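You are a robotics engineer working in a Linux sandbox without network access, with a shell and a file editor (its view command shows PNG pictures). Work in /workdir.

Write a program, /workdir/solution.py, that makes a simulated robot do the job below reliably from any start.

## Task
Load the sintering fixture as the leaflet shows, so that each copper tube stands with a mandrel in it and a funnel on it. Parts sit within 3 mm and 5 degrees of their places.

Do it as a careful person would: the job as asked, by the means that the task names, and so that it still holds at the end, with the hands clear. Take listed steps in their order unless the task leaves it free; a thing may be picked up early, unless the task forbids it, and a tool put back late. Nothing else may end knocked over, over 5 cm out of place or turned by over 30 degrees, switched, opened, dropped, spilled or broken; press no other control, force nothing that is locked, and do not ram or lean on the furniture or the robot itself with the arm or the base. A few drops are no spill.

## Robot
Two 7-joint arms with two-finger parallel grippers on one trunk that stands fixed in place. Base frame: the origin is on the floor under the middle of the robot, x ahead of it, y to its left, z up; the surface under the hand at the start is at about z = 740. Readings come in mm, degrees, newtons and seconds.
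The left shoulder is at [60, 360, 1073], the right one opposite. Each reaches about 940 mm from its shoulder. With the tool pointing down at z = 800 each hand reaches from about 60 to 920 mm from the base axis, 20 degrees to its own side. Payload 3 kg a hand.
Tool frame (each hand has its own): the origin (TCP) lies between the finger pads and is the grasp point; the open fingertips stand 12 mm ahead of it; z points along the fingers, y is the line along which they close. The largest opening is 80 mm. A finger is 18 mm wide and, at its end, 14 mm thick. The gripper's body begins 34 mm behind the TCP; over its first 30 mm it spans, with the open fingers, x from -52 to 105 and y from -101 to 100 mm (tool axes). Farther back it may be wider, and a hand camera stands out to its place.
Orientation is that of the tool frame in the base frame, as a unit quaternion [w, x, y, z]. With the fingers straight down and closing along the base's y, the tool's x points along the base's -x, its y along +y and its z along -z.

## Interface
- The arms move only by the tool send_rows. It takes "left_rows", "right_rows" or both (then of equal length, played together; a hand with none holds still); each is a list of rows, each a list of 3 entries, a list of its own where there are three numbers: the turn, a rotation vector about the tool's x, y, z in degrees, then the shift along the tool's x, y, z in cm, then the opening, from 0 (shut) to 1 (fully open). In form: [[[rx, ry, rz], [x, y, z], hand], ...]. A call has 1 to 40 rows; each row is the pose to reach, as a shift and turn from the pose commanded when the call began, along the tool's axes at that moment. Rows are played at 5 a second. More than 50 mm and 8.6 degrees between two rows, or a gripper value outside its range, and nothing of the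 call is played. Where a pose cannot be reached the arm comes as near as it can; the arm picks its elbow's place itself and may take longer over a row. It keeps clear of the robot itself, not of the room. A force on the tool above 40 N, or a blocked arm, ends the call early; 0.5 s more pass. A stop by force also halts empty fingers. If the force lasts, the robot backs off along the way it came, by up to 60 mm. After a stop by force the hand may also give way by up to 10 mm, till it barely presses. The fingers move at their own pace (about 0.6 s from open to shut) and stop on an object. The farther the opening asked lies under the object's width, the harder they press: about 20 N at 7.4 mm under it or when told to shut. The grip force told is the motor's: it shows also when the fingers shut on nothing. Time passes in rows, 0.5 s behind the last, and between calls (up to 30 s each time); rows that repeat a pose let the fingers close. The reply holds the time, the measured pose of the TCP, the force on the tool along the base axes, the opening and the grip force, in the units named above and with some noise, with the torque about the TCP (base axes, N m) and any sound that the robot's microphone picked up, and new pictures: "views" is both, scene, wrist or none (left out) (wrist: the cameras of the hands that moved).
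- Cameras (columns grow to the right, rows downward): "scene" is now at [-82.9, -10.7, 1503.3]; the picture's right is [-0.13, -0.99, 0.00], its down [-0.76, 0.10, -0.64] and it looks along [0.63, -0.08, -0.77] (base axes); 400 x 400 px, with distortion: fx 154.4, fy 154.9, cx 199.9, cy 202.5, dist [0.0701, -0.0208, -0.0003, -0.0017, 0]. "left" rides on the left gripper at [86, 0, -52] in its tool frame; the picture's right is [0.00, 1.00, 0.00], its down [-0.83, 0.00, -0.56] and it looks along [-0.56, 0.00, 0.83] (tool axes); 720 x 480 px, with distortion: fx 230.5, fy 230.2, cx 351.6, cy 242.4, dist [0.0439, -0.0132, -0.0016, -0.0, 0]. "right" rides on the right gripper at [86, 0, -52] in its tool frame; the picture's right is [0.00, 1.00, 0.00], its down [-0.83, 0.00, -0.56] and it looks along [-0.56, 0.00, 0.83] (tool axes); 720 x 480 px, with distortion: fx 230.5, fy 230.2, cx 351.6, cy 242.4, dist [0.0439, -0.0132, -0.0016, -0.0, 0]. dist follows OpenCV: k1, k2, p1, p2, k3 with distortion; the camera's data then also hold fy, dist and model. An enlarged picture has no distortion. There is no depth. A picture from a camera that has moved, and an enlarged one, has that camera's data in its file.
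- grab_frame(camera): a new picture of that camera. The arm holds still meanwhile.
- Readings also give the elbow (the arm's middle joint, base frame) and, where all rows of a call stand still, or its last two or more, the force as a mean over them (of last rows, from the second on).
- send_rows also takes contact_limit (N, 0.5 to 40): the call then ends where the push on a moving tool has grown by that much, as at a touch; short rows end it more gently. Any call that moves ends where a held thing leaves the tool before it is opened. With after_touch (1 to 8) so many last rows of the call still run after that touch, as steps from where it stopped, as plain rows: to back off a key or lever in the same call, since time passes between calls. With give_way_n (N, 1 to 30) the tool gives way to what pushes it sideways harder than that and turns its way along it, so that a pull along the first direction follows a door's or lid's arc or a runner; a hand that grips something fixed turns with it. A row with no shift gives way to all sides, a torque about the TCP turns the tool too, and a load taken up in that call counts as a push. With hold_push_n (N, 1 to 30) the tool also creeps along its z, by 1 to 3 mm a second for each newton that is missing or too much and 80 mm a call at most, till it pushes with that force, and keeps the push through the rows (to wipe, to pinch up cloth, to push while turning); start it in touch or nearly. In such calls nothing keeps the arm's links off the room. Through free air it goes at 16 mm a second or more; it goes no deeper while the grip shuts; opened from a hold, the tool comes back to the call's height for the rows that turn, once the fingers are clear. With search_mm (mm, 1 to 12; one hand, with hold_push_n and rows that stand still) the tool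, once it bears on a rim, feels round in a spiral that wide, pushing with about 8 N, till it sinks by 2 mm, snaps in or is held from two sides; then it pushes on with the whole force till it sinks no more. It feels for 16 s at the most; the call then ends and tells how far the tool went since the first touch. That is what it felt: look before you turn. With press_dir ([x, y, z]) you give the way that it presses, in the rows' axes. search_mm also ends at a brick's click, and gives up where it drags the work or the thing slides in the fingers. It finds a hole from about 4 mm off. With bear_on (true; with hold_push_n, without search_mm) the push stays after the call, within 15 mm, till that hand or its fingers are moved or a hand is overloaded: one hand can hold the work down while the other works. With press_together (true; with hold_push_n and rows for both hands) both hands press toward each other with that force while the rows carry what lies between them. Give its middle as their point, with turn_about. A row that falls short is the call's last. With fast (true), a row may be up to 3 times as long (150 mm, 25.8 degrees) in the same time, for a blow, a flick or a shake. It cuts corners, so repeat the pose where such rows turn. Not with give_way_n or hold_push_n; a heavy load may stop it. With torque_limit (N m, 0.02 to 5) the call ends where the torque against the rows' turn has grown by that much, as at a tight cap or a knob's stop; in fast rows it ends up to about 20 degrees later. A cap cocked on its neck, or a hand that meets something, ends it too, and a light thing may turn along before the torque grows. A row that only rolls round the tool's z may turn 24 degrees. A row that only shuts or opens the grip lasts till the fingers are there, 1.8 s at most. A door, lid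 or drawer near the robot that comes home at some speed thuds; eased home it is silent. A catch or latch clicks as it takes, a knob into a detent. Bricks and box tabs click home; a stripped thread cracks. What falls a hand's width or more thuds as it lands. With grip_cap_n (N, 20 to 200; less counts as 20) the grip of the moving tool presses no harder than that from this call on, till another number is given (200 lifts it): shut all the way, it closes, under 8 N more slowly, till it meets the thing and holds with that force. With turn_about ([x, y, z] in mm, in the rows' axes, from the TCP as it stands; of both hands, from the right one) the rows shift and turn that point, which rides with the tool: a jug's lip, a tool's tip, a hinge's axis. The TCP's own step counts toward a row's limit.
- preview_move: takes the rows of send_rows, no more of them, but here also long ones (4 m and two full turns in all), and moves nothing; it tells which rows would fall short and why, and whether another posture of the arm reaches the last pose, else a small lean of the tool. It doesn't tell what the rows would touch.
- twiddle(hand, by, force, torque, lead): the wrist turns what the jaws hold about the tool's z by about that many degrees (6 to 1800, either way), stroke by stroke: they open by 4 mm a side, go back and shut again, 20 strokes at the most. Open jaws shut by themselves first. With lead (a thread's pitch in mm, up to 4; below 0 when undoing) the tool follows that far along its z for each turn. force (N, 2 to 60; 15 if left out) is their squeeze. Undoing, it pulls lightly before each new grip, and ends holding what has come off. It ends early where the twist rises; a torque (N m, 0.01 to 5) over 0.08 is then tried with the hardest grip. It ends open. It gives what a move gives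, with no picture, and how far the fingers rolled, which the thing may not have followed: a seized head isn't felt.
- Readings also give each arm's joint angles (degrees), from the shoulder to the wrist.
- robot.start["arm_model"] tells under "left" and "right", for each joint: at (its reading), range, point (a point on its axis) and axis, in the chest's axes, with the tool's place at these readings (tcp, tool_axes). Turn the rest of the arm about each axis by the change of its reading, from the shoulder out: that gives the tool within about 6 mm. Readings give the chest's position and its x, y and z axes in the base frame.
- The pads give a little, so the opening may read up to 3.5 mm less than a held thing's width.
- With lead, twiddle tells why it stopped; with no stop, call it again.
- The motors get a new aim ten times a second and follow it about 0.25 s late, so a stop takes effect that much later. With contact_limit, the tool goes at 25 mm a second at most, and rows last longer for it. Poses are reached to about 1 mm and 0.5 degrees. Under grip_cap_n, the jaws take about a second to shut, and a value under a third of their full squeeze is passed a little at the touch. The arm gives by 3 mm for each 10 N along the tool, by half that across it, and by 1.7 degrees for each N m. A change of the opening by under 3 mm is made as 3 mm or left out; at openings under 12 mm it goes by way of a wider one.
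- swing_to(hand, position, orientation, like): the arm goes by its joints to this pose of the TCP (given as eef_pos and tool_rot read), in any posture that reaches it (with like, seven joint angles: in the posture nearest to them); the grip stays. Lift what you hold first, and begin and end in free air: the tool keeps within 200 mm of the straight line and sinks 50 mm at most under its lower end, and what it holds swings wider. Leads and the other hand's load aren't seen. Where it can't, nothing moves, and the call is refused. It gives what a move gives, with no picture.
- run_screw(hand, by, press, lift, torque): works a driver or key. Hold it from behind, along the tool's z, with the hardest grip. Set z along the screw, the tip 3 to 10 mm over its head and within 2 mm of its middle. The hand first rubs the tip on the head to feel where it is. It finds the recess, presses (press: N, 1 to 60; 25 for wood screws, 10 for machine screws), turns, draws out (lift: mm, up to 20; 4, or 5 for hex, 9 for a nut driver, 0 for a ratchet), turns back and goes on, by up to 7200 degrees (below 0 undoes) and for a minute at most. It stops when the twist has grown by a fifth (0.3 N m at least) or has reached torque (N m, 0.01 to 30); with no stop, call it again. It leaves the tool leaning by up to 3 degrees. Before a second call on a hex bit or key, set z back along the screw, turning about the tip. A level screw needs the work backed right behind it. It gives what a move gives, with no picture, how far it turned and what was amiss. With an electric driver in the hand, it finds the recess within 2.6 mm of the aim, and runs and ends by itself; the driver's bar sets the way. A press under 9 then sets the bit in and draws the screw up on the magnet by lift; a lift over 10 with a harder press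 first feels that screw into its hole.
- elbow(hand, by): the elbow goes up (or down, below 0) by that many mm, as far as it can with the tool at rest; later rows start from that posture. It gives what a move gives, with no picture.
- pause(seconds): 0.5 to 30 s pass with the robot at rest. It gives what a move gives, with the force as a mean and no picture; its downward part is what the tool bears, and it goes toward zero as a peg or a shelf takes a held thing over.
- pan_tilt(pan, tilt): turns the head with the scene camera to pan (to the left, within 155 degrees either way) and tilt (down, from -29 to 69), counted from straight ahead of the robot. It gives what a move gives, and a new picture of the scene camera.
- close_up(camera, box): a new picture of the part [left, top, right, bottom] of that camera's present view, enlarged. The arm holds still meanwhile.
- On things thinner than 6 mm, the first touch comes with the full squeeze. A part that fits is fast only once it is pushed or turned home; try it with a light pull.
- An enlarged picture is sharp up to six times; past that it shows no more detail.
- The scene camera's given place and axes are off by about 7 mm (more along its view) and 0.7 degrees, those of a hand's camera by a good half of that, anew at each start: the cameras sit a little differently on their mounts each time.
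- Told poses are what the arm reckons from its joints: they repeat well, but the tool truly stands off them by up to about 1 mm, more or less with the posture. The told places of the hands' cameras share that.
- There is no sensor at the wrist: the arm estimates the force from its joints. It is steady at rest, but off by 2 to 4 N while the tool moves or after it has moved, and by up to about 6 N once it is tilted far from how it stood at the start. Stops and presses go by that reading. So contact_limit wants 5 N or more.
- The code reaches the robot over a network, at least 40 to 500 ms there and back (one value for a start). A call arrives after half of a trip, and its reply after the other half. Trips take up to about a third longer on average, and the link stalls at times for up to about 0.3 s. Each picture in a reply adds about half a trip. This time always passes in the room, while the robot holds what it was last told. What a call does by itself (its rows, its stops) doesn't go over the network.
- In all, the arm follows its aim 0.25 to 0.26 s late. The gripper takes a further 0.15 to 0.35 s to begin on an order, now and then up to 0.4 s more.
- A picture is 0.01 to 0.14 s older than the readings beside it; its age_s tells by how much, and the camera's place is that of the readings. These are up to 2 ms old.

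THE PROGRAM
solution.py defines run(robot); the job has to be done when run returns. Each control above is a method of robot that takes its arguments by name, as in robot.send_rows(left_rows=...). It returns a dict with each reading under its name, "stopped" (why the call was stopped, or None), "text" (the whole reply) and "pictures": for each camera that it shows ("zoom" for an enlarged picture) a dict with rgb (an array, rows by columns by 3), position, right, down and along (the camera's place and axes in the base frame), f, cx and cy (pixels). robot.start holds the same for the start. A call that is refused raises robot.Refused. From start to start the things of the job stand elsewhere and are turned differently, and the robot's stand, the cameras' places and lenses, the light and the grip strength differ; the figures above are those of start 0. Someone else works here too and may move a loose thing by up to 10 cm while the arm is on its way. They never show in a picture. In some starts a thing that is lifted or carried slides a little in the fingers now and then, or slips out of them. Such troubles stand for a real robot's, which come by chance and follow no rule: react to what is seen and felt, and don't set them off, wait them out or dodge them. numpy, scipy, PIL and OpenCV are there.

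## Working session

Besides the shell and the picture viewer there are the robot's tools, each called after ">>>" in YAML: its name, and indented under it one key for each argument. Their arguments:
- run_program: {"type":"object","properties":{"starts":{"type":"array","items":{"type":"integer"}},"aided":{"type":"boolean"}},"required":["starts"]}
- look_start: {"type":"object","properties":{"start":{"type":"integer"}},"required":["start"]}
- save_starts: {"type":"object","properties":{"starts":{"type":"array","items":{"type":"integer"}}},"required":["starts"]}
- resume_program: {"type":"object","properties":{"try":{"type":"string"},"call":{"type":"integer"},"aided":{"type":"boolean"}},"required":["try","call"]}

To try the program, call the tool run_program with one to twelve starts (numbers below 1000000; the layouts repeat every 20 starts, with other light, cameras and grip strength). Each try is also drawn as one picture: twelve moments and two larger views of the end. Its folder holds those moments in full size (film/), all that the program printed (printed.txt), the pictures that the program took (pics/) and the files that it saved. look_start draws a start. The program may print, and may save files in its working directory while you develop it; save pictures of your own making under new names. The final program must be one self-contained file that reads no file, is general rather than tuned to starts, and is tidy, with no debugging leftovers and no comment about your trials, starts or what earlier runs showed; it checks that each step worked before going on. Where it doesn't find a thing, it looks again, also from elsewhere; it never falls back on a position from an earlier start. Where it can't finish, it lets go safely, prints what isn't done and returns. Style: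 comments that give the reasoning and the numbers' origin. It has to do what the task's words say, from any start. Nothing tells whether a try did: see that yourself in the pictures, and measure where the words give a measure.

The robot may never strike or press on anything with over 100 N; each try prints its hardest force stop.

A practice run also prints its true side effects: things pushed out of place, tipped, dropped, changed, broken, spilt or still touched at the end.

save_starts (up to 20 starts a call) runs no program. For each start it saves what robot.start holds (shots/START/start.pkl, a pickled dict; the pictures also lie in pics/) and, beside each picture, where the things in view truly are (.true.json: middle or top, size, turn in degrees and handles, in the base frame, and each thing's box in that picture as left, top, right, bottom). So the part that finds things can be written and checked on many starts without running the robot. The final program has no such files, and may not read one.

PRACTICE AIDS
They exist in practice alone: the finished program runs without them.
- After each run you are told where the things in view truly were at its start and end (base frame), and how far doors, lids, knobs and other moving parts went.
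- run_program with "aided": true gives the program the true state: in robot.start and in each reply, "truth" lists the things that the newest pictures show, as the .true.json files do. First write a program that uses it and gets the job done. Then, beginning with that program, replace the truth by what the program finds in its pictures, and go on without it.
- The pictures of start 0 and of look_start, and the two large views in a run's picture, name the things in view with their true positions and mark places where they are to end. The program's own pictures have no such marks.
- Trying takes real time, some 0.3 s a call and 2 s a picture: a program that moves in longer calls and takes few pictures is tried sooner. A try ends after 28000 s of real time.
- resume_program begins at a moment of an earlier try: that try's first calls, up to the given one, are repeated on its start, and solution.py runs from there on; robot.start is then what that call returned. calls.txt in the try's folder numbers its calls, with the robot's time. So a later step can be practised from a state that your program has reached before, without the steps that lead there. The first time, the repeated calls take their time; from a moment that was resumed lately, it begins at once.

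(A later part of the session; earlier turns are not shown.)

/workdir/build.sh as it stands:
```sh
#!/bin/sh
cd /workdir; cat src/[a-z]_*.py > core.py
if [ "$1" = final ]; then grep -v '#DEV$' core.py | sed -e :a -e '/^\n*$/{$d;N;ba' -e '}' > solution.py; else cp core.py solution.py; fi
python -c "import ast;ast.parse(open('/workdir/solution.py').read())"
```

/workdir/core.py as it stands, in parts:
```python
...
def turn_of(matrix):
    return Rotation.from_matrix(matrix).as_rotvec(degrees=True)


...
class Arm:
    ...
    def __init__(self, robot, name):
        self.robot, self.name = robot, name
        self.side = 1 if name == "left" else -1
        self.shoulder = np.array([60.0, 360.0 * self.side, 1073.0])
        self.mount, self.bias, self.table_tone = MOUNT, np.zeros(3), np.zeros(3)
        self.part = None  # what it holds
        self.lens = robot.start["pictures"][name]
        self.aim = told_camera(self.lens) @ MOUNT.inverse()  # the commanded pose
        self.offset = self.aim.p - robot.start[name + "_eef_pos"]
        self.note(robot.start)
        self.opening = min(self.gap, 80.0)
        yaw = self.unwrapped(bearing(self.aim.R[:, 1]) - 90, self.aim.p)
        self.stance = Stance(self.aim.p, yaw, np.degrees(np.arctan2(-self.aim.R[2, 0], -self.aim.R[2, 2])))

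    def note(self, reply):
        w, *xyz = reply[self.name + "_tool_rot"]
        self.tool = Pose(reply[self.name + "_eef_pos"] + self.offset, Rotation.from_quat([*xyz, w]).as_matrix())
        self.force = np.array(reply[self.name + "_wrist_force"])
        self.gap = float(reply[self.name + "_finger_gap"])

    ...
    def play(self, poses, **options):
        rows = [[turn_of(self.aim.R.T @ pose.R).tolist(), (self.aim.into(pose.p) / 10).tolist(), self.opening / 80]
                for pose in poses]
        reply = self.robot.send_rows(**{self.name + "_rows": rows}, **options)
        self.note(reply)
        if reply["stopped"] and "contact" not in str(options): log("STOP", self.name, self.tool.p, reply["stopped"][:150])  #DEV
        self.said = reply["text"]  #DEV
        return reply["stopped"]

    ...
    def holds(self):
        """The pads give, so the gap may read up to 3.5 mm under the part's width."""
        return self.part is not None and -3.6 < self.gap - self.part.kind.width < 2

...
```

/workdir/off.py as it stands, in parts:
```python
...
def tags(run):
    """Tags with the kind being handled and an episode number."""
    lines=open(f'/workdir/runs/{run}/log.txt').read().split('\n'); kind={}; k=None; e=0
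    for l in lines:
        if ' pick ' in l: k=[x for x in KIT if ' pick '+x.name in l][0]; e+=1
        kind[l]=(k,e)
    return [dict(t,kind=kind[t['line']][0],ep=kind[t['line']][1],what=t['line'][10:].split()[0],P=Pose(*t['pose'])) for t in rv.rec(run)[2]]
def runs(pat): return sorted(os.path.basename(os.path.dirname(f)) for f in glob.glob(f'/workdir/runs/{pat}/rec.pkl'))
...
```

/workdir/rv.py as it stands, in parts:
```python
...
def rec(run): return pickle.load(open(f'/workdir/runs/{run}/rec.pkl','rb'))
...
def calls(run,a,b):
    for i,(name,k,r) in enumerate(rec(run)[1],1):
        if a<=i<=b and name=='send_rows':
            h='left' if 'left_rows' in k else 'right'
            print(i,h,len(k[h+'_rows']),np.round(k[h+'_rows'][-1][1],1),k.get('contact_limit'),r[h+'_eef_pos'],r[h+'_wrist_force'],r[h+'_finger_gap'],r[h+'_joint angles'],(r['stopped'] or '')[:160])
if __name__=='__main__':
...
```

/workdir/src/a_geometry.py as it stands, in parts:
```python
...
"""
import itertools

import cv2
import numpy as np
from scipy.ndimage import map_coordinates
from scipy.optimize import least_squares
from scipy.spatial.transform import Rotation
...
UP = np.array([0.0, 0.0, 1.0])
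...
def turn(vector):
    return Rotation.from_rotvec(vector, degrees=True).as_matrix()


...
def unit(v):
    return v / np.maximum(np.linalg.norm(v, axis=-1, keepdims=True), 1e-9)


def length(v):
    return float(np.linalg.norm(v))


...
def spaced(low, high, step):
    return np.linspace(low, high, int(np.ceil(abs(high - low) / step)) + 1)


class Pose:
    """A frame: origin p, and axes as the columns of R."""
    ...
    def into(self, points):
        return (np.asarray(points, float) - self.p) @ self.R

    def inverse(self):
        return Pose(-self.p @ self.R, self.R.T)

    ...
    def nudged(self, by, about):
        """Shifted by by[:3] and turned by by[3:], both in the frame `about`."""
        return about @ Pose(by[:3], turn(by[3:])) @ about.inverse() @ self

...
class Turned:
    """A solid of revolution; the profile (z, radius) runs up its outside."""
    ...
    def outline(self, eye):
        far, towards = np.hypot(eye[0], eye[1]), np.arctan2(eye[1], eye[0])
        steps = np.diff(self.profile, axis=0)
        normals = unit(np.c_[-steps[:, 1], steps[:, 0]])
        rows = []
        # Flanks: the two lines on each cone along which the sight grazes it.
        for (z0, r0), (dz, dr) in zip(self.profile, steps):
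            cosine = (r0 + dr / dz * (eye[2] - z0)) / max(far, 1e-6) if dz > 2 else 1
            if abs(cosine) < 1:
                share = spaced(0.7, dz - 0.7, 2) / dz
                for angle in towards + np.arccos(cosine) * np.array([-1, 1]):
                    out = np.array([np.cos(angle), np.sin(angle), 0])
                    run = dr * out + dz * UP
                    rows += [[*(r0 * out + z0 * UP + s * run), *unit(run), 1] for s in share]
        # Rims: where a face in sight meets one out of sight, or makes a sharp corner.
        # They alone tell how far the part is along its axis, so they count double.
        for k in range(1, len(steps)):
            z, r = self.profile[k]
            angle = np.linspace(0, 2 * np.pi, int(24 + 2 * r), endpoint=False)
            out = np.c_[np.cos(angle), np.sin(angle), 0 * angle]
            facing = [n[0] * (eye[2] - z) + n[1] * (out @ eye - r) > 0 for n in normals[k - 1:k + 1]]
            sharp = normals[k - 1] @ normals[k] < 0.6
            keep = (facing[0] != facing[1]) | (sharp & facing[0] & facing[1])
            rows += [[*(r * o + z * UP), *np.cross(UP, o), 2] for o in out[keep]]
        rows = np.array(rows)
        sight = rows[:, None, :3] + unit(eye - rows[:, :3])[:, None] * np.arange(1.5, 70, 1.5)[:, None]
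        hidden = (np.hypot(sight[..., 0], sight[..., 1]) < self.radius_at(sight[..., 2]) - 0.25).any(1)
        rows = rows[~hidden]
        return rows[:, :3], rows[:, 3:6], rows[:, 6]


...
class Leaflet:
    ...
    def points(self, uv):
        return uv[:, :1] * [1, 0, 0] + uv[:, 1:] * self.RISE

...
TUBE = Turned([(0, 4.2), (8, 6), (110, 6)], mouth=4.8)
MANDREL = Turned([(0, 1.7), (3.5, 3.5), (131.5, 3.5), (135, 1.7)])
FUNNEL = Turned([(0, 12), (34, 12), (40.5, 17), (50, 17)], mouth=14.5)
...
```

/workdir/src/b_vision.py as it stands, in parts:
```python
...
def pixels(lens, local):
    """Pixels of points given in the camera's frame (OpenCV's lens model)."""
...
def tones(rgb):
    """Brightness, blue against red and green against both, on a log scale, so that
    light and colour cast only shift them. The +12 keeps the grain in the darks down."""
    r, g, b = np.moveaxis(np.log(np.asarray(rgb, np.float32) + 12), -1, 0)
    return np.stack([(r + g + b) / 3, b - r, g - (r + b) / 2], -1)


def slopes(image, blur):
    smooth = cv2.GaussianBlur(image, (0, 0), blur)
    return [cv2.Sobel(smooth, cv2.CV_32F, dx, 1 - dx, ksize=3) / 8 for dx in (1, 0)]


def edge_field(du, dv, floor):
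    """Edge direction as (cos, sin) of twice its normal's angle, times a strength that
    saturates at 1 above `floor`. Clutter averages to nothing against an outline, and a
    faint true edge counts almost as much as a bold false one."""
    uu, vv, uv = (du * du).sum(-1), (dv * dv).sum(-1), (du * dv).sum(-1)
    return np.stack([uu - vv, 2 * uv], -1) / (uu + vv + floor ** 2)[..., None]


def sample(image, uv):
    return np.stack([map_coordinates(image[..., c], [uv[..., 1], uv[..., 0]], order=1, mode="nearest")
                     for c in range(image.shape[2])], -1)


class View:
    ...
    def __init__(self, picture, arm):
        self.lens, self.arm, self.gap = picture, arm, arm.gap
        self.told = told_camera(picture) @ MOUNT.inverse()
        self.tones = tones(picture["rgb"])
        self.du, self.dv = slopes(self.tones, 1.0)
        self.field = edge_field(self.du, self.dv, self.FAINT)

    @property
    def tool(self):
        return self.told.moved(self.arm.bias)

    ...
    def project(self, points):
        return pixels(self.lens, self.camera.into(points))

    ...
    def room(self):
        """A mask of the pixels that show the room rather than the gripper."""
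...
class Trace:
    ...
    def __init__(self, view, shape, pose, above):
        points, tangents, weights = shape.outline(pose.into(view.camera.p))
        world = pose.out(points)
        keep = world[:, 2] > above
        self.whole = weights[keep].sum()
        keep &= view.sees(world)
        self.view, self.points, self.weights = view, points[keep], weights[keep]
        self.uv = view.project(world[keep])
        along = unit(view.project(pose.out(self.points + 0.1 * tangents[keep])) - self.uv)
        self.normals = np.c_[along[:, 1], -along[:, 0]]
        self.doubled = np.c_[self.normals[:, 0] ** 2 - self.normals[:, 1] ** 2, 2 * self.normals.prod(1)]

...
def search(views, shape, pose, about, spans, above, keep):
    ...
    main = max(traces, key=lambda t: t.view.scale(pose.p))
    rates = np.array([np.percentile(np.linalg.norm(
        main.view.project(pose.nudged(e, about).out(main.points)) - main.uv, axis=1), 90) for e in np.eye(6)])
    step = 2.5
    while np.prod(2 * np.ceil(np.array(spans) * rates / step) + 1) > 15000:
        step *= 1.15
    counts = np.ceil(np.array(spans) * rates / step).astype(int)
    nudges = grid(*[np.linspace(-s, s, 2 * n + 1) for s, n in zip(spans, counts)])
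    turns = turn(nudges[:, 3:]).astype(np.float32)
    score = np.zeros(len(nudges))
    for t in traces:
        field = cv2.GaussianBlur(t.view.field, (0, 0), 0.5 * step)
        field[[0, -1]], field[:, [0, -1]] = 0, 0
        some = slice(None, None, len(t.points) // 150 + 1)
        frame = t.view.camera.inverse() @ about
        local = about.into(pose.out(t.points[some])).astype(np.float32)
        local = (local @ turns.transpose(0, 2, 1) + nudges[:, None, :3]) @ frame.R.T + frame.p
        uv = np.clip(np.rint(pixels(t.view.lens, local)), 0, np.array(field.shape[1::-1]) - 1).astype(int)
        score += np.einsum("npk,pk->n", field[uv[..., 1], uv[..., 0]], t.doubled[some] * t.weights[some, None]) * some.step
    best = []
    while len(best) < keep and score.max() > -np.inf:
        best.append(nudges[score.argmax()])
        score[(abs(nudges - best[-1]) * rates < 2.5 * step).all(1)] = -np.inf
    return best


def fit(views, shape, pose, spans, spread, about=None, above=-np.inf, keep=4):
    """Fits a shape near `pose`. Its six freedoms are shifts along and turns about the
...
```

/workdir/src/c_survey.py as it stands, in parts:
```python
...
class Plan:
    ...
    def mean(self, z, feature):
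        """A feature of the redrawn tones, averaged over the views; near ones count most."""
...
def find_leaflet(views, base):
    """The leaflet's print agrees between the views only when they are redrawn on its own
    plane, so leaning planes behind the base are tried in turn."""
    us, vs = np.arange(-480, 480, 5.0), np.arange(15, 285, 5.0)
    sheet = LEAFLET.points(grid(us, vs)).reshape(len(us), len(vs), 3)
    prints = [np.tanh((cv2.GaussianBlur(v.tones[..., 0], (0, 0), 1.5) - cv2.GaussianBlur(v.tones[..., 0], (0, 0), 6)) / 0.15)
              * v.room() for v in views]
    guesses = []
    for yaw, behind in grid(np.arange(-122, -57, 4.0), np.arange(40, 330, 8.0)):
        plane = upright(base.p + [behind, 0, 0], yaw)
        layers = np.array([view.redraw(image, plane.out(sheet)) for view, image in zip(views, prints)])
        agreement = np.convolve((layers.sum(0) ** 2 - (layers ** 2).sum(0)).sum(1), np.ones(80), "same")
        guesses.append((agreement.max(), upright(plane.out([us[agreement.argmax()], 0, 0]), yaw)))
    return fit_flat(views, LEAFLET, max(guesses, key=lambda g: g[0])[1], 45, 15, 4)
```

View /workdir/v.png

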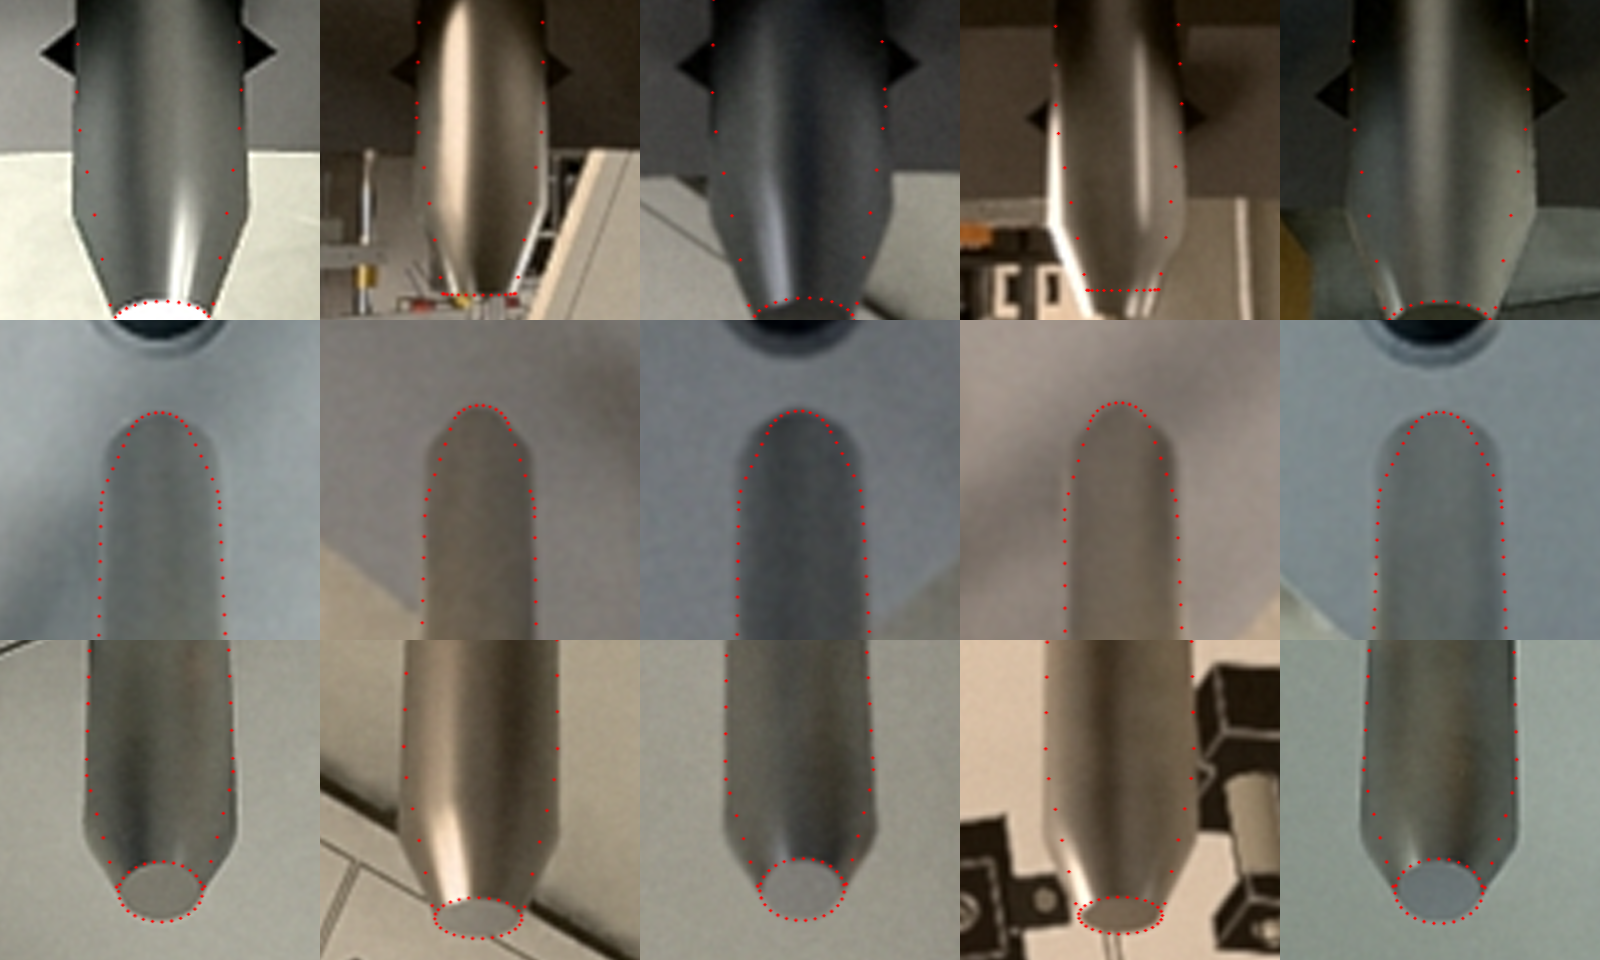

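```bash
cd /workdir && python - <<'E'
s=open('src/a_geometry.py').read()
s=s.replace("MANDREL = Turned([(0, 1.7), (3.5, 3.5), (131.5, 3.5), (135, 1.7)])","MANDREL = Turned([(0, 1.9), (4, 3.5), (131, 3.5), (135, 1.9)])")
s=s.replace("from scipy.ndimage import map_coordinates\n","")
s=s.replace("import itertools\n","import copy\nimport itertools\n")
open('src/a_geometry.py','w').write(s)
s=open('src/b_vision.py').read()
s=s.replace('''    return np.stack([map_coordinates(image[..., c], [uv[..., 1], uv[..., 0]], order=1, mode="nearest")
                     for c in range(image.shape[2])], -1)
''','''    """The image's values between its pixels."""
    uv = np.clip(uv, 0, np.array(image.shape[1::-1]) - 1.001)
    u, v = np.moveaxis(uv.astype(int), -1, 0)
    a, b = (uv % 1)[..., :1], (uv % 1)[..., 1:]
    return ((1 - b) * ((1 - a) * image[v, u] + a * image[v, u + 1])
            + b * ((1 - a) * image[v + 1, u] + a * image[v + 1, u + 1]))
''')
s=s.replace('''        self.tones = tones(picture["rgb"])
        self.du, self.dv = slopes(self.tones, 1.0)
        self.field = edge_field(self.du, self.dv, self.FAINT)
''','''        toned = tones(picture["rgb"])
        du, dv = slopes(toned, 1.0)
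        self.tones, self.du, self.dv, self.field = (
            image.astype(np.float16) for image in (toned, du, dv, edge_field(du, dv, self.FAINT)))

    def as_from(self, other):
        """This view as if the tool had stood as in the other; true for what it holds."""
        view = copy.copy(self)
        view.told = other.told
        return view
''')
s=s.replace("field = cv2.GaussianBlur(t.view.field, (0, 0), 0.5 * step)","field = cv2.GaussianBlur(t.view.field.astype(np.float32), (0, 0), 0.5 * step)")
s=s.replace('''        local = (local @ turns.transpose(0, 2, 1) + nudges[:, None, :3]) @ frame.R.T + frame.p
        uv = np.clip(np.rint(pixels(t.view.lens, local)), 0, np.array(field.shape[1::-1]) - 1).astype(int)
        score += np.einsum("npk,pk->n", field[uv[..., 1], uv[..., 0]], t.doubled[some] * t.weights[some, None]) * some.step
''','''        wanted = t.doubled[some] * t.weights[some, None] * some.step
        for batch in np.array_split(np.arange(len(nudges)), len(nudges) // 1000 + 1):
            moved = frame.out(local @ turns[batch].transpose(0, 2, 1) + nudges[batch, None, :3])
            uv = np.clip(np.rint(pixels(t.view.lens, moved)), 0, np.array(field.shape[1::-1]) - 1).astype(int)
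            score[batch] += np.einsum("npk,pk->n", field[uv[..., 1], uv[..., 0]], wanted)
''')
s=s.replace("turns = turn(nudges[:, 3:]).astype(np.float32)","turns = turn(nudges[:, 3:])").replace("local = about.into(pose.out(t.points[some])).astype(np.float32)","local = about.into(pose.out(t.points[some]))")
open('src/b_vision.py','w').write(s)
s=open('src/c_survey.py').read()
s=s.replace('''    prints = [np.tanh((cv2.GaussianBlur(v.tones[..., 0], (0, 0), 1.5) - cv2.GaussianBlur(v.tones[..., 0], (0, 0), 6)) / 0.15)
              * v.room() for v in views]
''','''    prints = []
    for view in views:
        fine, coarse = (cv2.GaussianBlur(view.tones[..., 0].astype(np.float32), (0, 0), blur) for blur in (1.5, 6))
        prints.append(np.tanh((fine - coarse) / 0.15) * view.room())
''')
open('src/c_survey.py','w').write(s)
E
sh build.sh; cat > t12.py <<'E'
from off import *
import sys,time,collections
rng=np.random.default_rng(0)
def held(views,part,grip,stepwise=False):
    v=views[-1]; views=[w.as_from(v) for w in views]; e=v.tool@grip
    firm=fit(views,part,e,(0,)*6,(.7,.4,.7,.3,.5,.3),v.tool)
    slid=fit(views,part,e,(3,0,15,0,12,0),(2,.7,8,.3,6,.3),v.tool)
    return [(v.tool.inverse()@f.pose,f.support) for f in (firm,slid)]
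res=collections.defaultdict(list)
for run in runs(sys.argv[1]):
    T=[t for t in tags(run) if t['what']=='hand']
    for ep in sorted({t['ep'] for t in T}):
        ts=[t for t in T if t['ep']==ep][:2]
        if len(ts)<2 or ts[0]['kind'].name not in sys.argv[2]: continue
        V=[view(run,t) for t in ts]; k=ts[0]['kind']; g=V[0].tool.inverse()@ts[0]['P']
        (g0,s0),(g1,s1)=held(V,k.shape,g)
        out=f"{run[4:]:8}{ts[1]['n']:4} {k.name[:4]} pair firm {g0.p-g.p} {s0:.2f} slid {g1.p-g0.p} {s1:.2f} |"
        for name,vs in(('one',V[1:]),('two',V)):
            errs=[]
            for trial in range(3):
                off=np.r_[-g.R[:,2]*rng.uniform(-12,12),0,rng.uniform(-6,6),0]
                (a,sa),(b,sb)=held(vs,k.shape,g0.nudged(off,Pose()))
                f=b if sb>sa+.03 else a
                errs.append(length((g0.inverse()@f).p[:2]))
            out+=f" {name} {np.array(errs).round(1)}"; res[name,k.name]+=errs
        print(out,flush=True)
for k,e in res.items(): e=np.array(e); print(k,len(e),np.median(e).round(2),(e>2).mean().round(2))
E
time python t12.py '011*' mandrel
```

```text
start0   145 mand pair firm [-0.05  0.01 -0.03] 0.74 slid [ 0.1  -0.   -0.19] 0.74 | one [0.1 0.1 0.2] two [0.1 0.1 0.2]
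start0   162 mand pair firm [-0.02  0.03  0.05] 0.71 slid [-0.13  0.    0.28] 0.72 | one [0.4 0.4 0.5] two [0.1 6.9 0.2]
start0   177 mand pair firm [-0.08  0.08  0.25] 0.76 slid [-0.24 -0.    0.53] 0.76 | one [0.5 0.7 0.6] two [0.3 4.4 0.3]
start1   147 mand pair firm [-0.2   0.    0.09] 0.73 slid [-0.02  0.    0.03] 0.73 | one [ 0.7 10.2  0.7] two [0.  0.  4.6]
start1   163 mand pair firm [-0.12 -0.01  0.  ] 0.73 slid [ 0.04  0.   -0.17] 0.72 | one [6.3 0.1 0.1] two [0.1 0.1 0. ]
start1   179 mand pair firm [-0.14 -0.01 -0.  ] 0.72 slid [ 0.01 -0.   -0.04] 0.72 | one [0.1 5.2 0.2] two [0. 0. 0.]
start12  148 mand pair firm [-0.12  0.05  0.  ] 0.67 slid [ 0.06 -0.   -0.26] 0.67 | one [3.1 3.1 3.1] two [0.2 0.1 0.1]
start15  159 mand pair firm [-0.23 -0.03  0.13] 0.66 slid [ 1.78 -0.09 -4.99] 0.68 | one [2.6 2.7 5.6] two [0.1 7.3 0.1]
start15  192 mand pair firm [-0.21 -0.03  0.1 ] 0.63 slid [-0.04  0.    0.13] 0.63 | one [1.3 1.1 1.2] two [0.  0.1 0.1]
start5   159 mand pair firm [-0.02 -0.06  0.11] 0.63 slid [-0.03  0.    0.07] 0.63 | one [5.2 0.5 0.4] two [0. 0. 0.]
start5   174 mand pair firm [-0.1  -0.05  0.21] 0.69 slid [-0.27  0.01  0.61] 0.69 | one [0.6 0.6 0.6] two [0.3 3.  0.3]
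start5   189 mand pair firm [-0.04  0.06  0.09] 0.68 slid [-0.11  0.01  0.24] 0.68 | one [0.6 0.6 0.6] two [0.1 0.1 0.1]
start7   144 mand pair firm [-0.27 -0.    0.25] 0.66 slid [ 0.36  0.02 -1.53] 0.70 | one [0.7 0.8 0.7] two [1.1 0.4 1. ]
start7   160 mand pair firm [-0.06  0.01 -0.14] 0.70 slid [ 0.12 -0.01 -0.46] 0.71 | one [0.3 0.3 0.1] two [0.2 0.3 1.3]
start7   175 mand pair firm [-0.    0.06 -0.01] 0.72 slid [ 0.03 -0.   -0.13] 0.71 | one [0.3 0.2 0.2] two [0.1 0.1 0.1]
start8   145 mand pair firm [0.04 0.05 0.11] 0.76 slid [-0.09 -0.    0.23] 0.76 | one [0.3 4.1 0.3] two [0.1 0.1 3. ]
start8   160 mand pair firm [-0.01  0.11  0.13] 0.76 slid [-0.24 -0.01  0.57] 0.77 | one [0.6 0.6 0.5] two [0.3 0.3 0.2]
start8   175 mand pair firm [-0.03  0.03  0.26] 0.81 slid [-0.24  0.01  0.55] 0.81 | one [0.4 0.3 0.4] two [2.  4.9 2.5]
('one', 'mandrel') 54 0.56 0.2
('two', 'mandrel') 54 0.14 0.17
real	0m37.428s
user	0m37.354s
sys	0m0.240s
```

```bash
cd /workdir && python - <<'E'
s=open('src/a_geometry.py').read()
s=s.replace('''                    rows += [[*(r0 * out + z0 * UP + s * run), *unit(run), 1] for s in share]
''','''                    rows += [[*(r0 * out + z0 * UP + s * run), *unit(run), w] for s, w in zip(share, weights)]
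''')
s=s.replace('''                share = spaced(0.7, dz - 0.7, 2) / dz
''','''                share = spaced(0.7, dz - 0.7, 2) / dz
                weights = 0.4 + 1.6 * np.exp(-(np.minimum(share, 1 - share) * dz / 10) ** 2)
''')
open('src/a_geometry.py','w').write(s)
s=open('src/b_vision.py').read()
s=s.replace('''        self.view, self.points, self.weights = view, points[keep], weights[keep]
        self.uv = view.project(world[keep])
        along = unit(view.project(pose.out(self.points + 0.1 * tangents[keep])) - self.uv)
''','''        self.view, self.points, self.weights = view, points[keep], weights[keep]
        self.uv = view.project(world[keep])
        along = unit(view.project(pose.out(self.points + 0.1 * tangents[keep])) - self.uv)
''')
open('src/b_vision.py','w').write(s)
s=open('src/a_geometry.py').read()
s=s.replace('''            rows += [[*(r * o + z * UP), *np.cross(UP, o), 2] for o in out[keep]]
''','''            both = 0.5 + 0.5 * min(1, abs(eye[2] - z) / far * 2) if keep.all() else 1
            rows += [[*(r * o + z * UP), *np.cross(UP, o), 2 * both * min(1, 0.4 + r / 8)] for o in out[keep]]
''')
open('src/a_geometry.py','w').write(s)
E
sh build.sh; time python t12.py '011*' mandrel | cut -c1-150
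```

```text
start0   145 mand pair firm [-0.    0.02 -0.07] 0.74 slid [ 0.2  0.  -0.4] 0.74 | one [0.1 0.1 0.1] two [0.2 0.2 0.3]
start0   162 mand pair firm [ 0.06 -0.   -0.03] 0.71 slid [-0.01  0.    0.01] 0.71 | one [0.3 0.4 0.4] two [0. 0. 0.]
start0   177 mand pair firm [0.   0.1  0.16] 0.75 slid [-0.14 -0.    0.32] 0.76 | one [0.4 0.5 0.4] two [0.2 4.4 0.2]
start1   147 mand pair firm [-0.18 -0.01  0.08] 0.70 slid [-0.02  0.01  0.03] 0.70 | one [ 0.3 10.2  2.2] two [0.1 0.  0. ]
start1   163 mand pair firm [-0.08 -0.02  0.02] 0.74 slid [ 0.02  0.   -0.09] 0.74 | one [0.7 0.1 0.1] two [0. 0. 0.]
start1   179 mand pair firm [-0.11 -0.03 -0.  ] 0.73 slid [ 0.02 -0.   -0.08] 0.73 | one [0.2 5.2 0.2] two [0. 0. 0.]
start12  148 mand pair firm [-0.11  0.07  0.02] 0.69 slid [ 0.06 -0.01 -0.27] 0.69 | one [3.1 0.7 0.8] two [0.2 0.2 0.1]
start15  159 mand pair firm [-0.21 -0.03  0.13] 0.70 slid [-0.08  0.01  0.26] 0.70 | one [0.8 0.8 1. ] two [0.1 0.3 0.1]
start15  192 mand pair firm [-0.19 -0.02  0.11] 0.66 slid [-0.06  0.01  0.18] 0.66 | one [0.9 0.7 0.8] two [0.1 0.2 0.1]
start5   159 mand pair firm [ 0.01 -0.03  0.11] 0.63 slid [-0.03  0.    0.06] 0.63 | one [12.  12.1 12.1] two [0.  0.1 0. ]
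start5   174 mand pair firm [-0.05 -0.04  0.17] 0.70 slid [-0.26  0.01  0.58] 0.70 | one [0.6 0.6 0.6] two [0.2 0.  0.3]
start5   189 mand pair firm [0.02 0.04 0.05] 0.69 slid [-0.02  0.    0.06] 0.69 | one [0.5 0.5 0.5] two [0. 0. 0.]
start7   144 mand pair firm [-0.27 -0.    0.34] 0.63 slid [ 0.36  0.06 -1.6 ] 0.69 | one [0.8 1.4 0.7] two [0.3 0.3 1. ]
start7   160 mand pair firm [-0.02 -0.02 -0.12] 0.72 slid [ 0.06 -0.01 -0.25] 0.73 | one [0.3 0.3 0.1] two [0.1 0.2 0.1]
start7   175 mand pair firm [ 0.03  0.06 -0.01] 0.73 slid [ 0.03 -0.   -0.13] 0.73 | one [0.3 0.2 0.2] two [0.1 0.1 0.1]
start8   145 mand pair firm [0.12 0.04 0.04] 0.75 slid [-0.05 -0.    0.11] 0.75 | one [0.3 4.1 0.3] two [0.  0.1 3.1]
start8   160 mand pair firm [0.07 0.13 0.05] 0.76 slid [-0.12 -0.    0.3 ] 0.77 | one [0.4 0.4 0.3] two [0.2 0.1 0.1]
start8   175 mand pair firm [0.05 0.04 0.17] 0.80 slid [-0.2   0.01  0.46] 0.80 | one [0.3 0.2 0.3] two [4.  5.  0.2]
('one', 'mandrel') 54 0.46 0.15
('two', 'mandrel') 54 0.11 0.07
real	0m37.986s
user	0m38.035s
sys	0m0.124s
```

```bash
cd /workdir && sed -i 's/                errs.append(length((g0.inverse()@f).p\[:2\]))/&\n                if name=="two" and errs[-1]>2: print("   off",off,"firm",(g0.inverse()@a).p,round(sa,2),"slid",(g0.inverse()@b).p,round(sb,2),"true",round(s0,2))/' t12.py && time python t12.py '011*' mandrel,tube,post,funnel,guide\ bar | grep -v "pair" | cut -c1-150
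```

```text
   off [-0.09  0.    2.26  0.   -1.95  0.  ] firm [ 2.1   0.07 -2.23] 0.34 slid [ -3.48   0.19 -10.5 ] 0.75 true 0.34
   off [ 0.1  -0.   -2.6   0.    4.68  0.  ] firm [-10.06   0.2    3.44] 0.34 slid [ -3.49   0.19 -10.5 ] 0.75 true 0.34
   off [ 0.25 -0.01 -6.54  0.    1.48  0.  ] firm [-2.69 -0.06  6.8 ] 0.36 slid [ -3.49   0.19 -10.49] 0.75 true 0.34
   off [ -0.09  -0.01 -11.65   0.     4.36   0.  ] firm [-6.2   0.   12.25] 0.62 slid [ 1.51  0.01 -2.86] 0.59 true 0.71
   off [-0.05 -0.02 -9.89  0.   -1.26  0.  ] firm [1.99 0.11 9.47] 0.45 slid [ 2.44  0.06 -4.16] 0.48 true 0.75
   off [-4.02 -0.01 -8.46  0.    1.5   0.  ] firm [-2.28  0.07  9.  ] 0.41 slid [ 4.75 -0.07 -5.27] 0.48 true 0.7
   off [-1.41  0.01 -5.87  0.    5.21  0.  ] firm [-7.01 -0.72  5.28] 0.27 slid [ 2.65  0.02 -3.67] 0.44 true 0.66
   off [-1.59 -0.   -7.15  0.    3.36  0.  ] firm [-4.58 -0.01  6.4 ] 0.51 slid [ 1.67  0.02 -2.34] 0.54 true 0.71
   off [-0.   -0.   -8.55  0.    2.99  0.  ] firm [-4.39 -0.14  8.76] 0.54 slid [ 2.69  0.05 -5.28] 0.56 true 0.63
   off [-1.68  0.01 -8.26  0.   -4.86  0.  ] firm [ 2.04 -0.31 10.05] 0.16 slid [5.73 0.   0.12] 0.58 true 0.55
('one', 'post') 54 0.23 0.0
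('two', 'post') 54 0.01 0.0
('one', 'guide bar') 27 0.73 0.11
('two', 'guide bar') 27 0.39 0.04
('one', 'tube') 72 0.19 0.07
('two', 'tube') 72 0.01 0.1
('one', 'mandrel') 54 0.41 0.15
('two', 'mandrel') 54 0.13 0.04
('one', 'funnel') 48 0.18 0.0
('two', 'funnel') 48 0.0 0.0
real	4m4.813s
user	4m0.820s
sys	0m0.890s
```

```bash
cd /workdir && grep -n "pick mandrel" runs/011_start2/log.txt | head -3; python - <<'E'
import rv,numpy as np,glob,os,re,collections
from core import *
np.set_printoptions(precision=1,suppress=True)
# replay commanded pose vs measured
def replay(run,a=0,b=999,thr=2.5):
    st,calls,_=rv.rec(run); aim={}
    def P(r,h):
        w,*x=r[h+'_tool_rot']; return Pose(r[h+'_eef_pos'],Rotation.from_quat([*x,w]).as_matrix())
    for h in('left','right'): aim[h]=P(st,h)
    for i,(n,k,r) in enumerate(calls,1):
        if n!='send_rows': continue
        h='left' if 'left_rows' in k else 'right'; row=k[h+'_rows'][-1]
        aim[h]=aim[h]@Pose(np.array(row[1])*10,turn(row[0])); m=P(r,h)
        e=m.p-aim[h].p; t=turn_of(m.R@aim[h].R.T)
        if a<=i<=b: print(i,h,len(k[h+'_rows']),m.p,'err',e,t,np.array(r[h+'_joint angles']),(r['stopped'] or '')[:60])
        aim[h]=m
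replay('011_start2',128,165)
C=collections.Counter()
for f in glob.glob('runs/011*/rec.pkl'):
    for n,k,r in rv.rec(f.split('/')[1])[1]:
        for l in r['text'].split('\n'):
            C[re.sub(r'-?\d+\.?\d*','#',l)[:200]]+=1
for l,c in C.most_common(60): print(c,l)
E
```

```text
77:134   233 pick mandrel right 1.31 [633.7 -488.7 865.7] -45.00 0.00
80:141   253 pick mandrel right 1.31 [634.7 -488.1 866.6] -45.00 0.00
83:147   265 pick mandrel right 1.31 [634.6 -488.2 866.7] -45.00 0.00
128 left 12 [ 659.4 -103.5  941. ] err [-0.3 -0.7 -1.1] [-0.  -0.1  0.2] [ 26.8  39.7  14.1  84.5 -14.7  45.1  16.2] 
130 left 3 [ 659.4 -102.8  928.5] err [0.6 0.1 0.9] [ 0.2  0.3 -0. ] [ 26.9  40.5  13.8  85.  -15.   43.8  16.4] 
131 left 3 [ 660.  -102.6  843.8] err [ 1.3 -0.1  3.2] [-0.1 -0.7 -0.4] [ 28.3  48.1  11.6  85.2 -17.1  35.4  17.7] stopped in row 3 (left hand): the force on the tool changed 
132 left 2 [ 660.  -102.5  843.8] err [0.  0.1 0. ] [0. 0. 0.] [ 28.3  48.1  11.6  85.2 -17.1  35.4  17.7] 
133 left 4 [ 659.1 -102.9  897.9] err [-0.7 -0.4  0.2] [0. 0. 0.] [ 27.6  42.8  12.8  85.9 -15.8  39.9  16.7] 
135 left 21 [ 341.2  500.1 1088.3] err [-0.5 -0.2 -0.2] [-0.  -0.   0.1] [ -9.5 -46.  -15.  155.3 -11.3  69.8 -16.3] 
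136 right 14 [ 638.6 -486.8  925.8] err [ 0.1 -1.1 -0.4] [-0.1  0.2 -0.2] [-30.2  18.9  18.5 117.4  -8.7  45.   37.7] 
138 right 2 [ 639.7 -486.   900.9] err [0.2 0.5 0.1] [ 0.   0.1 -0. ] [-29.4  21.6  17.7 117.6  -9.9  42.2  38.5] 
139 right 2 [ 639.6 -485.9  866.8] err [-0.   0.2 -0. ] [0. 0. 0.] [-28.4  25.3  16.3 117.9 -11.5  38.3  39.6] 
140 right 2 [ 639.7 -486.1  867. ] err [ 0.1 -0.2  0.2] [-0.  -0.1  0. ] [-28.4  25.2  16.3 117.9 -11.5  38.3  39.6] 
141 right 3 [ 639.5 -486.1  925.8] err [-0.2 -0.3 -0.3] [0. 0. 0.] [-29.2  18.9  17.6 117.2  -8.3  45.   37.4] 
142 right 5 [ 639.5 -486.4  927.2] err [ 0.  -0.3  0.5] [0. 0. 0.] [-29.2  18.8  17.6 117.1  -8.2  45.1  37.4] 
144 right 2 [ 639.4 -485.9  901.7] err [-0.   0.9 -0.6] [ 0.   0.1 -0. ] [-28.6  21.3  16.8 117.7  -9.4  42.2  38.2] 
145 right 2 [ 639.4 -486.6  867. ] err [ 0.1 -0.6  0.2] [0. 0. 0.] [-27.6  25.1  15.5 117.9 -10.9  38.3  39.1] 
146 right 2 [ 639.5 -486.6  867.2] err [0.1 0.  0.2] [-0.  -0.1  0. ] [-27.6  25.1  15.5 117.9 -10.9  38.3  39.1] 
147 right 3 [ 639.5 -486.6  927.2] err [ 0.  -0.3  0.1] [0. 0. 0.] [-28.3  18.7  16.7 117.1  -7.8  45.1  37. ] 
148 right 5 [ 639.6 -486.6  926.9] err [ 0.1 -0.  -0.4] [ 0. -0. -0.] [-28.3  18.7  16.7 117.1  -7.8  45.1  37.1] 
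150 right 2 [ 639.4 -486.3  902.1] err [-0.2  0.4  0.2] [ 0.   0.1 -0. ] [-27.7  21.2  15.9 117.6  -8.9  42.2  37.8] 
151 right 2 [ 639.9 -486.1  867. ] err [ 0.6  0.3 -0.1] [0. 0. 0.] [-28.5  25.3  16.5 117.8 -11.6  38.4  39.7] 
152 right 2 [ 639.9 -486.2  867.2] err [ 0.  -0.1  0.2] [-0.  -0.1  0. ] [-28.5  25.3  16.5 117.8 -11.6  38.4  39.7] 
153 right 3 [ 639.3 -486.4  927.5] err [-0.6 -0.5  0.3] [0. 0. 0.] [-29.4  18.7  17.8 117.2  -8.2  45.1  37.4] 
154 right 5 [ 639.3 -486.4  927.2] err [ 0.  -0.  -0.3] [-0.  0.  0.] [-29.4  18.8  17.8 117.2  -8.3  45.1  37.4] 
156 right 2 [ 639.1 -486.3  902.3] err [-0.3  0.3  0.1] [ 0.   0.1 -0. ] [-28.7  21.3  17.  117.7  -9.4  42.2  38.2] 
157 right 2 [ 639.  -486.3  867. ] err [-0.   0.1 -0.3] [0. 0. 0.] [-27.7  25.1  15.6 118.  -11.   38.2  39.2] 
158 right 2 [ 639.1 -486.4  867.2] err [ 0.1 -0.1  0.2] [-0.  -0.1  0. ] [-27.7  25.1  15.6 117.9 -11.   38.2  39.2] 
159 right 3 [ 638.9 -486.2  927.7] err [-0.2 -0.1  0.5] [0. 0. 0.] [-28.5  18.6  16.8 117.2  -7.8  45.1  37.1] 
160 right 5 [ 639.  -486.2  927.4] err [ 0.1  0.  -0.3] [0. 0. 0.] [-28.5  18.6  16.8 117.2  -7.8  45.1  37.1] 
162 right 2 [ 638.9 -485.8  902. ] err [-0.   0.5 -0.4] [ 0.   0.1 -0. ] [-27.9  21.2  16.1 117.8  -8.9  42.2  37.9] 
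163 right 2 [ 639.1 -486.4  867. ] err [ 0.3 -0.5 -0. ] [0. 0. 0.] [-29.1  25.3  17.  117.9 -12.   38.3  39.9] 
164 right 2 [ 639.2 -486.5  867.2] err [ 0.1 -0.1  0.2] [-0.  -0.1  0. ] [-29.1  25.3  17.  117.9 -12.   38.3  39.9] 
165 right 3 [ 639.3 -486.3  927.8] err [ 0.1 -0.1  0.6] [0. 0. 0.] [-29.9  18.8  18.4 117.2  -8.5  45.2  37.6] 
1298 clock: #
1298 left_eef_pos: [#, #, #]
1298 left_tool_rot: [#, #, #, #]
1298 left_wrist_force: [#, #, #]
1298 left_ft_torque: [#, #, #]
1298 left_finger_gap: #
1298 left_finger_force: #
1298 left_joint angles: [#, #, #, #, #, #, #]
1298 left_elbow: [#, #, #]
1298 right_eef_pos: [#, #, #]
1298 right_tool_rot: [#, #, #, #]
1298 right_wrist_force: [#, #, #]
1298 right_ft_torque: [#, #, #]
1298 right_finger_gap: #
1298 right_finger_force: #
1298 right_joint angles: [#, #, #, #, #, #, #]
1298 right_elbow: [#, #, #]
1298 chest position: [#, #, #]
1298 chest axes: [[#, #, #], [#, #, #], [#, #, #]]
1298 head pan, tilt: [#, #]
723 right joints allow a turn about the tool's z of: [#, #]
575 left joints allow a turn about the tool's z of: [#, #]
575 # times; it has an f, cx and cy of its own
296 left_mean force: [#, #, #]
296 right_mean force: [#, #, #]
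156 taken
56 stopped in row # (right hand): the force on the tool changed by as much as was asked; the commanded pose now lies on the row's line, as far along as the tool got
21 stopped in row # (left hand): the force on the tool changed by as much as was asked; the commanded pose now lies on the row's line, as far along as the tool got
1 stopped in row # (right hand): the held thing left the tool; the commanded pose is now the measured one
```

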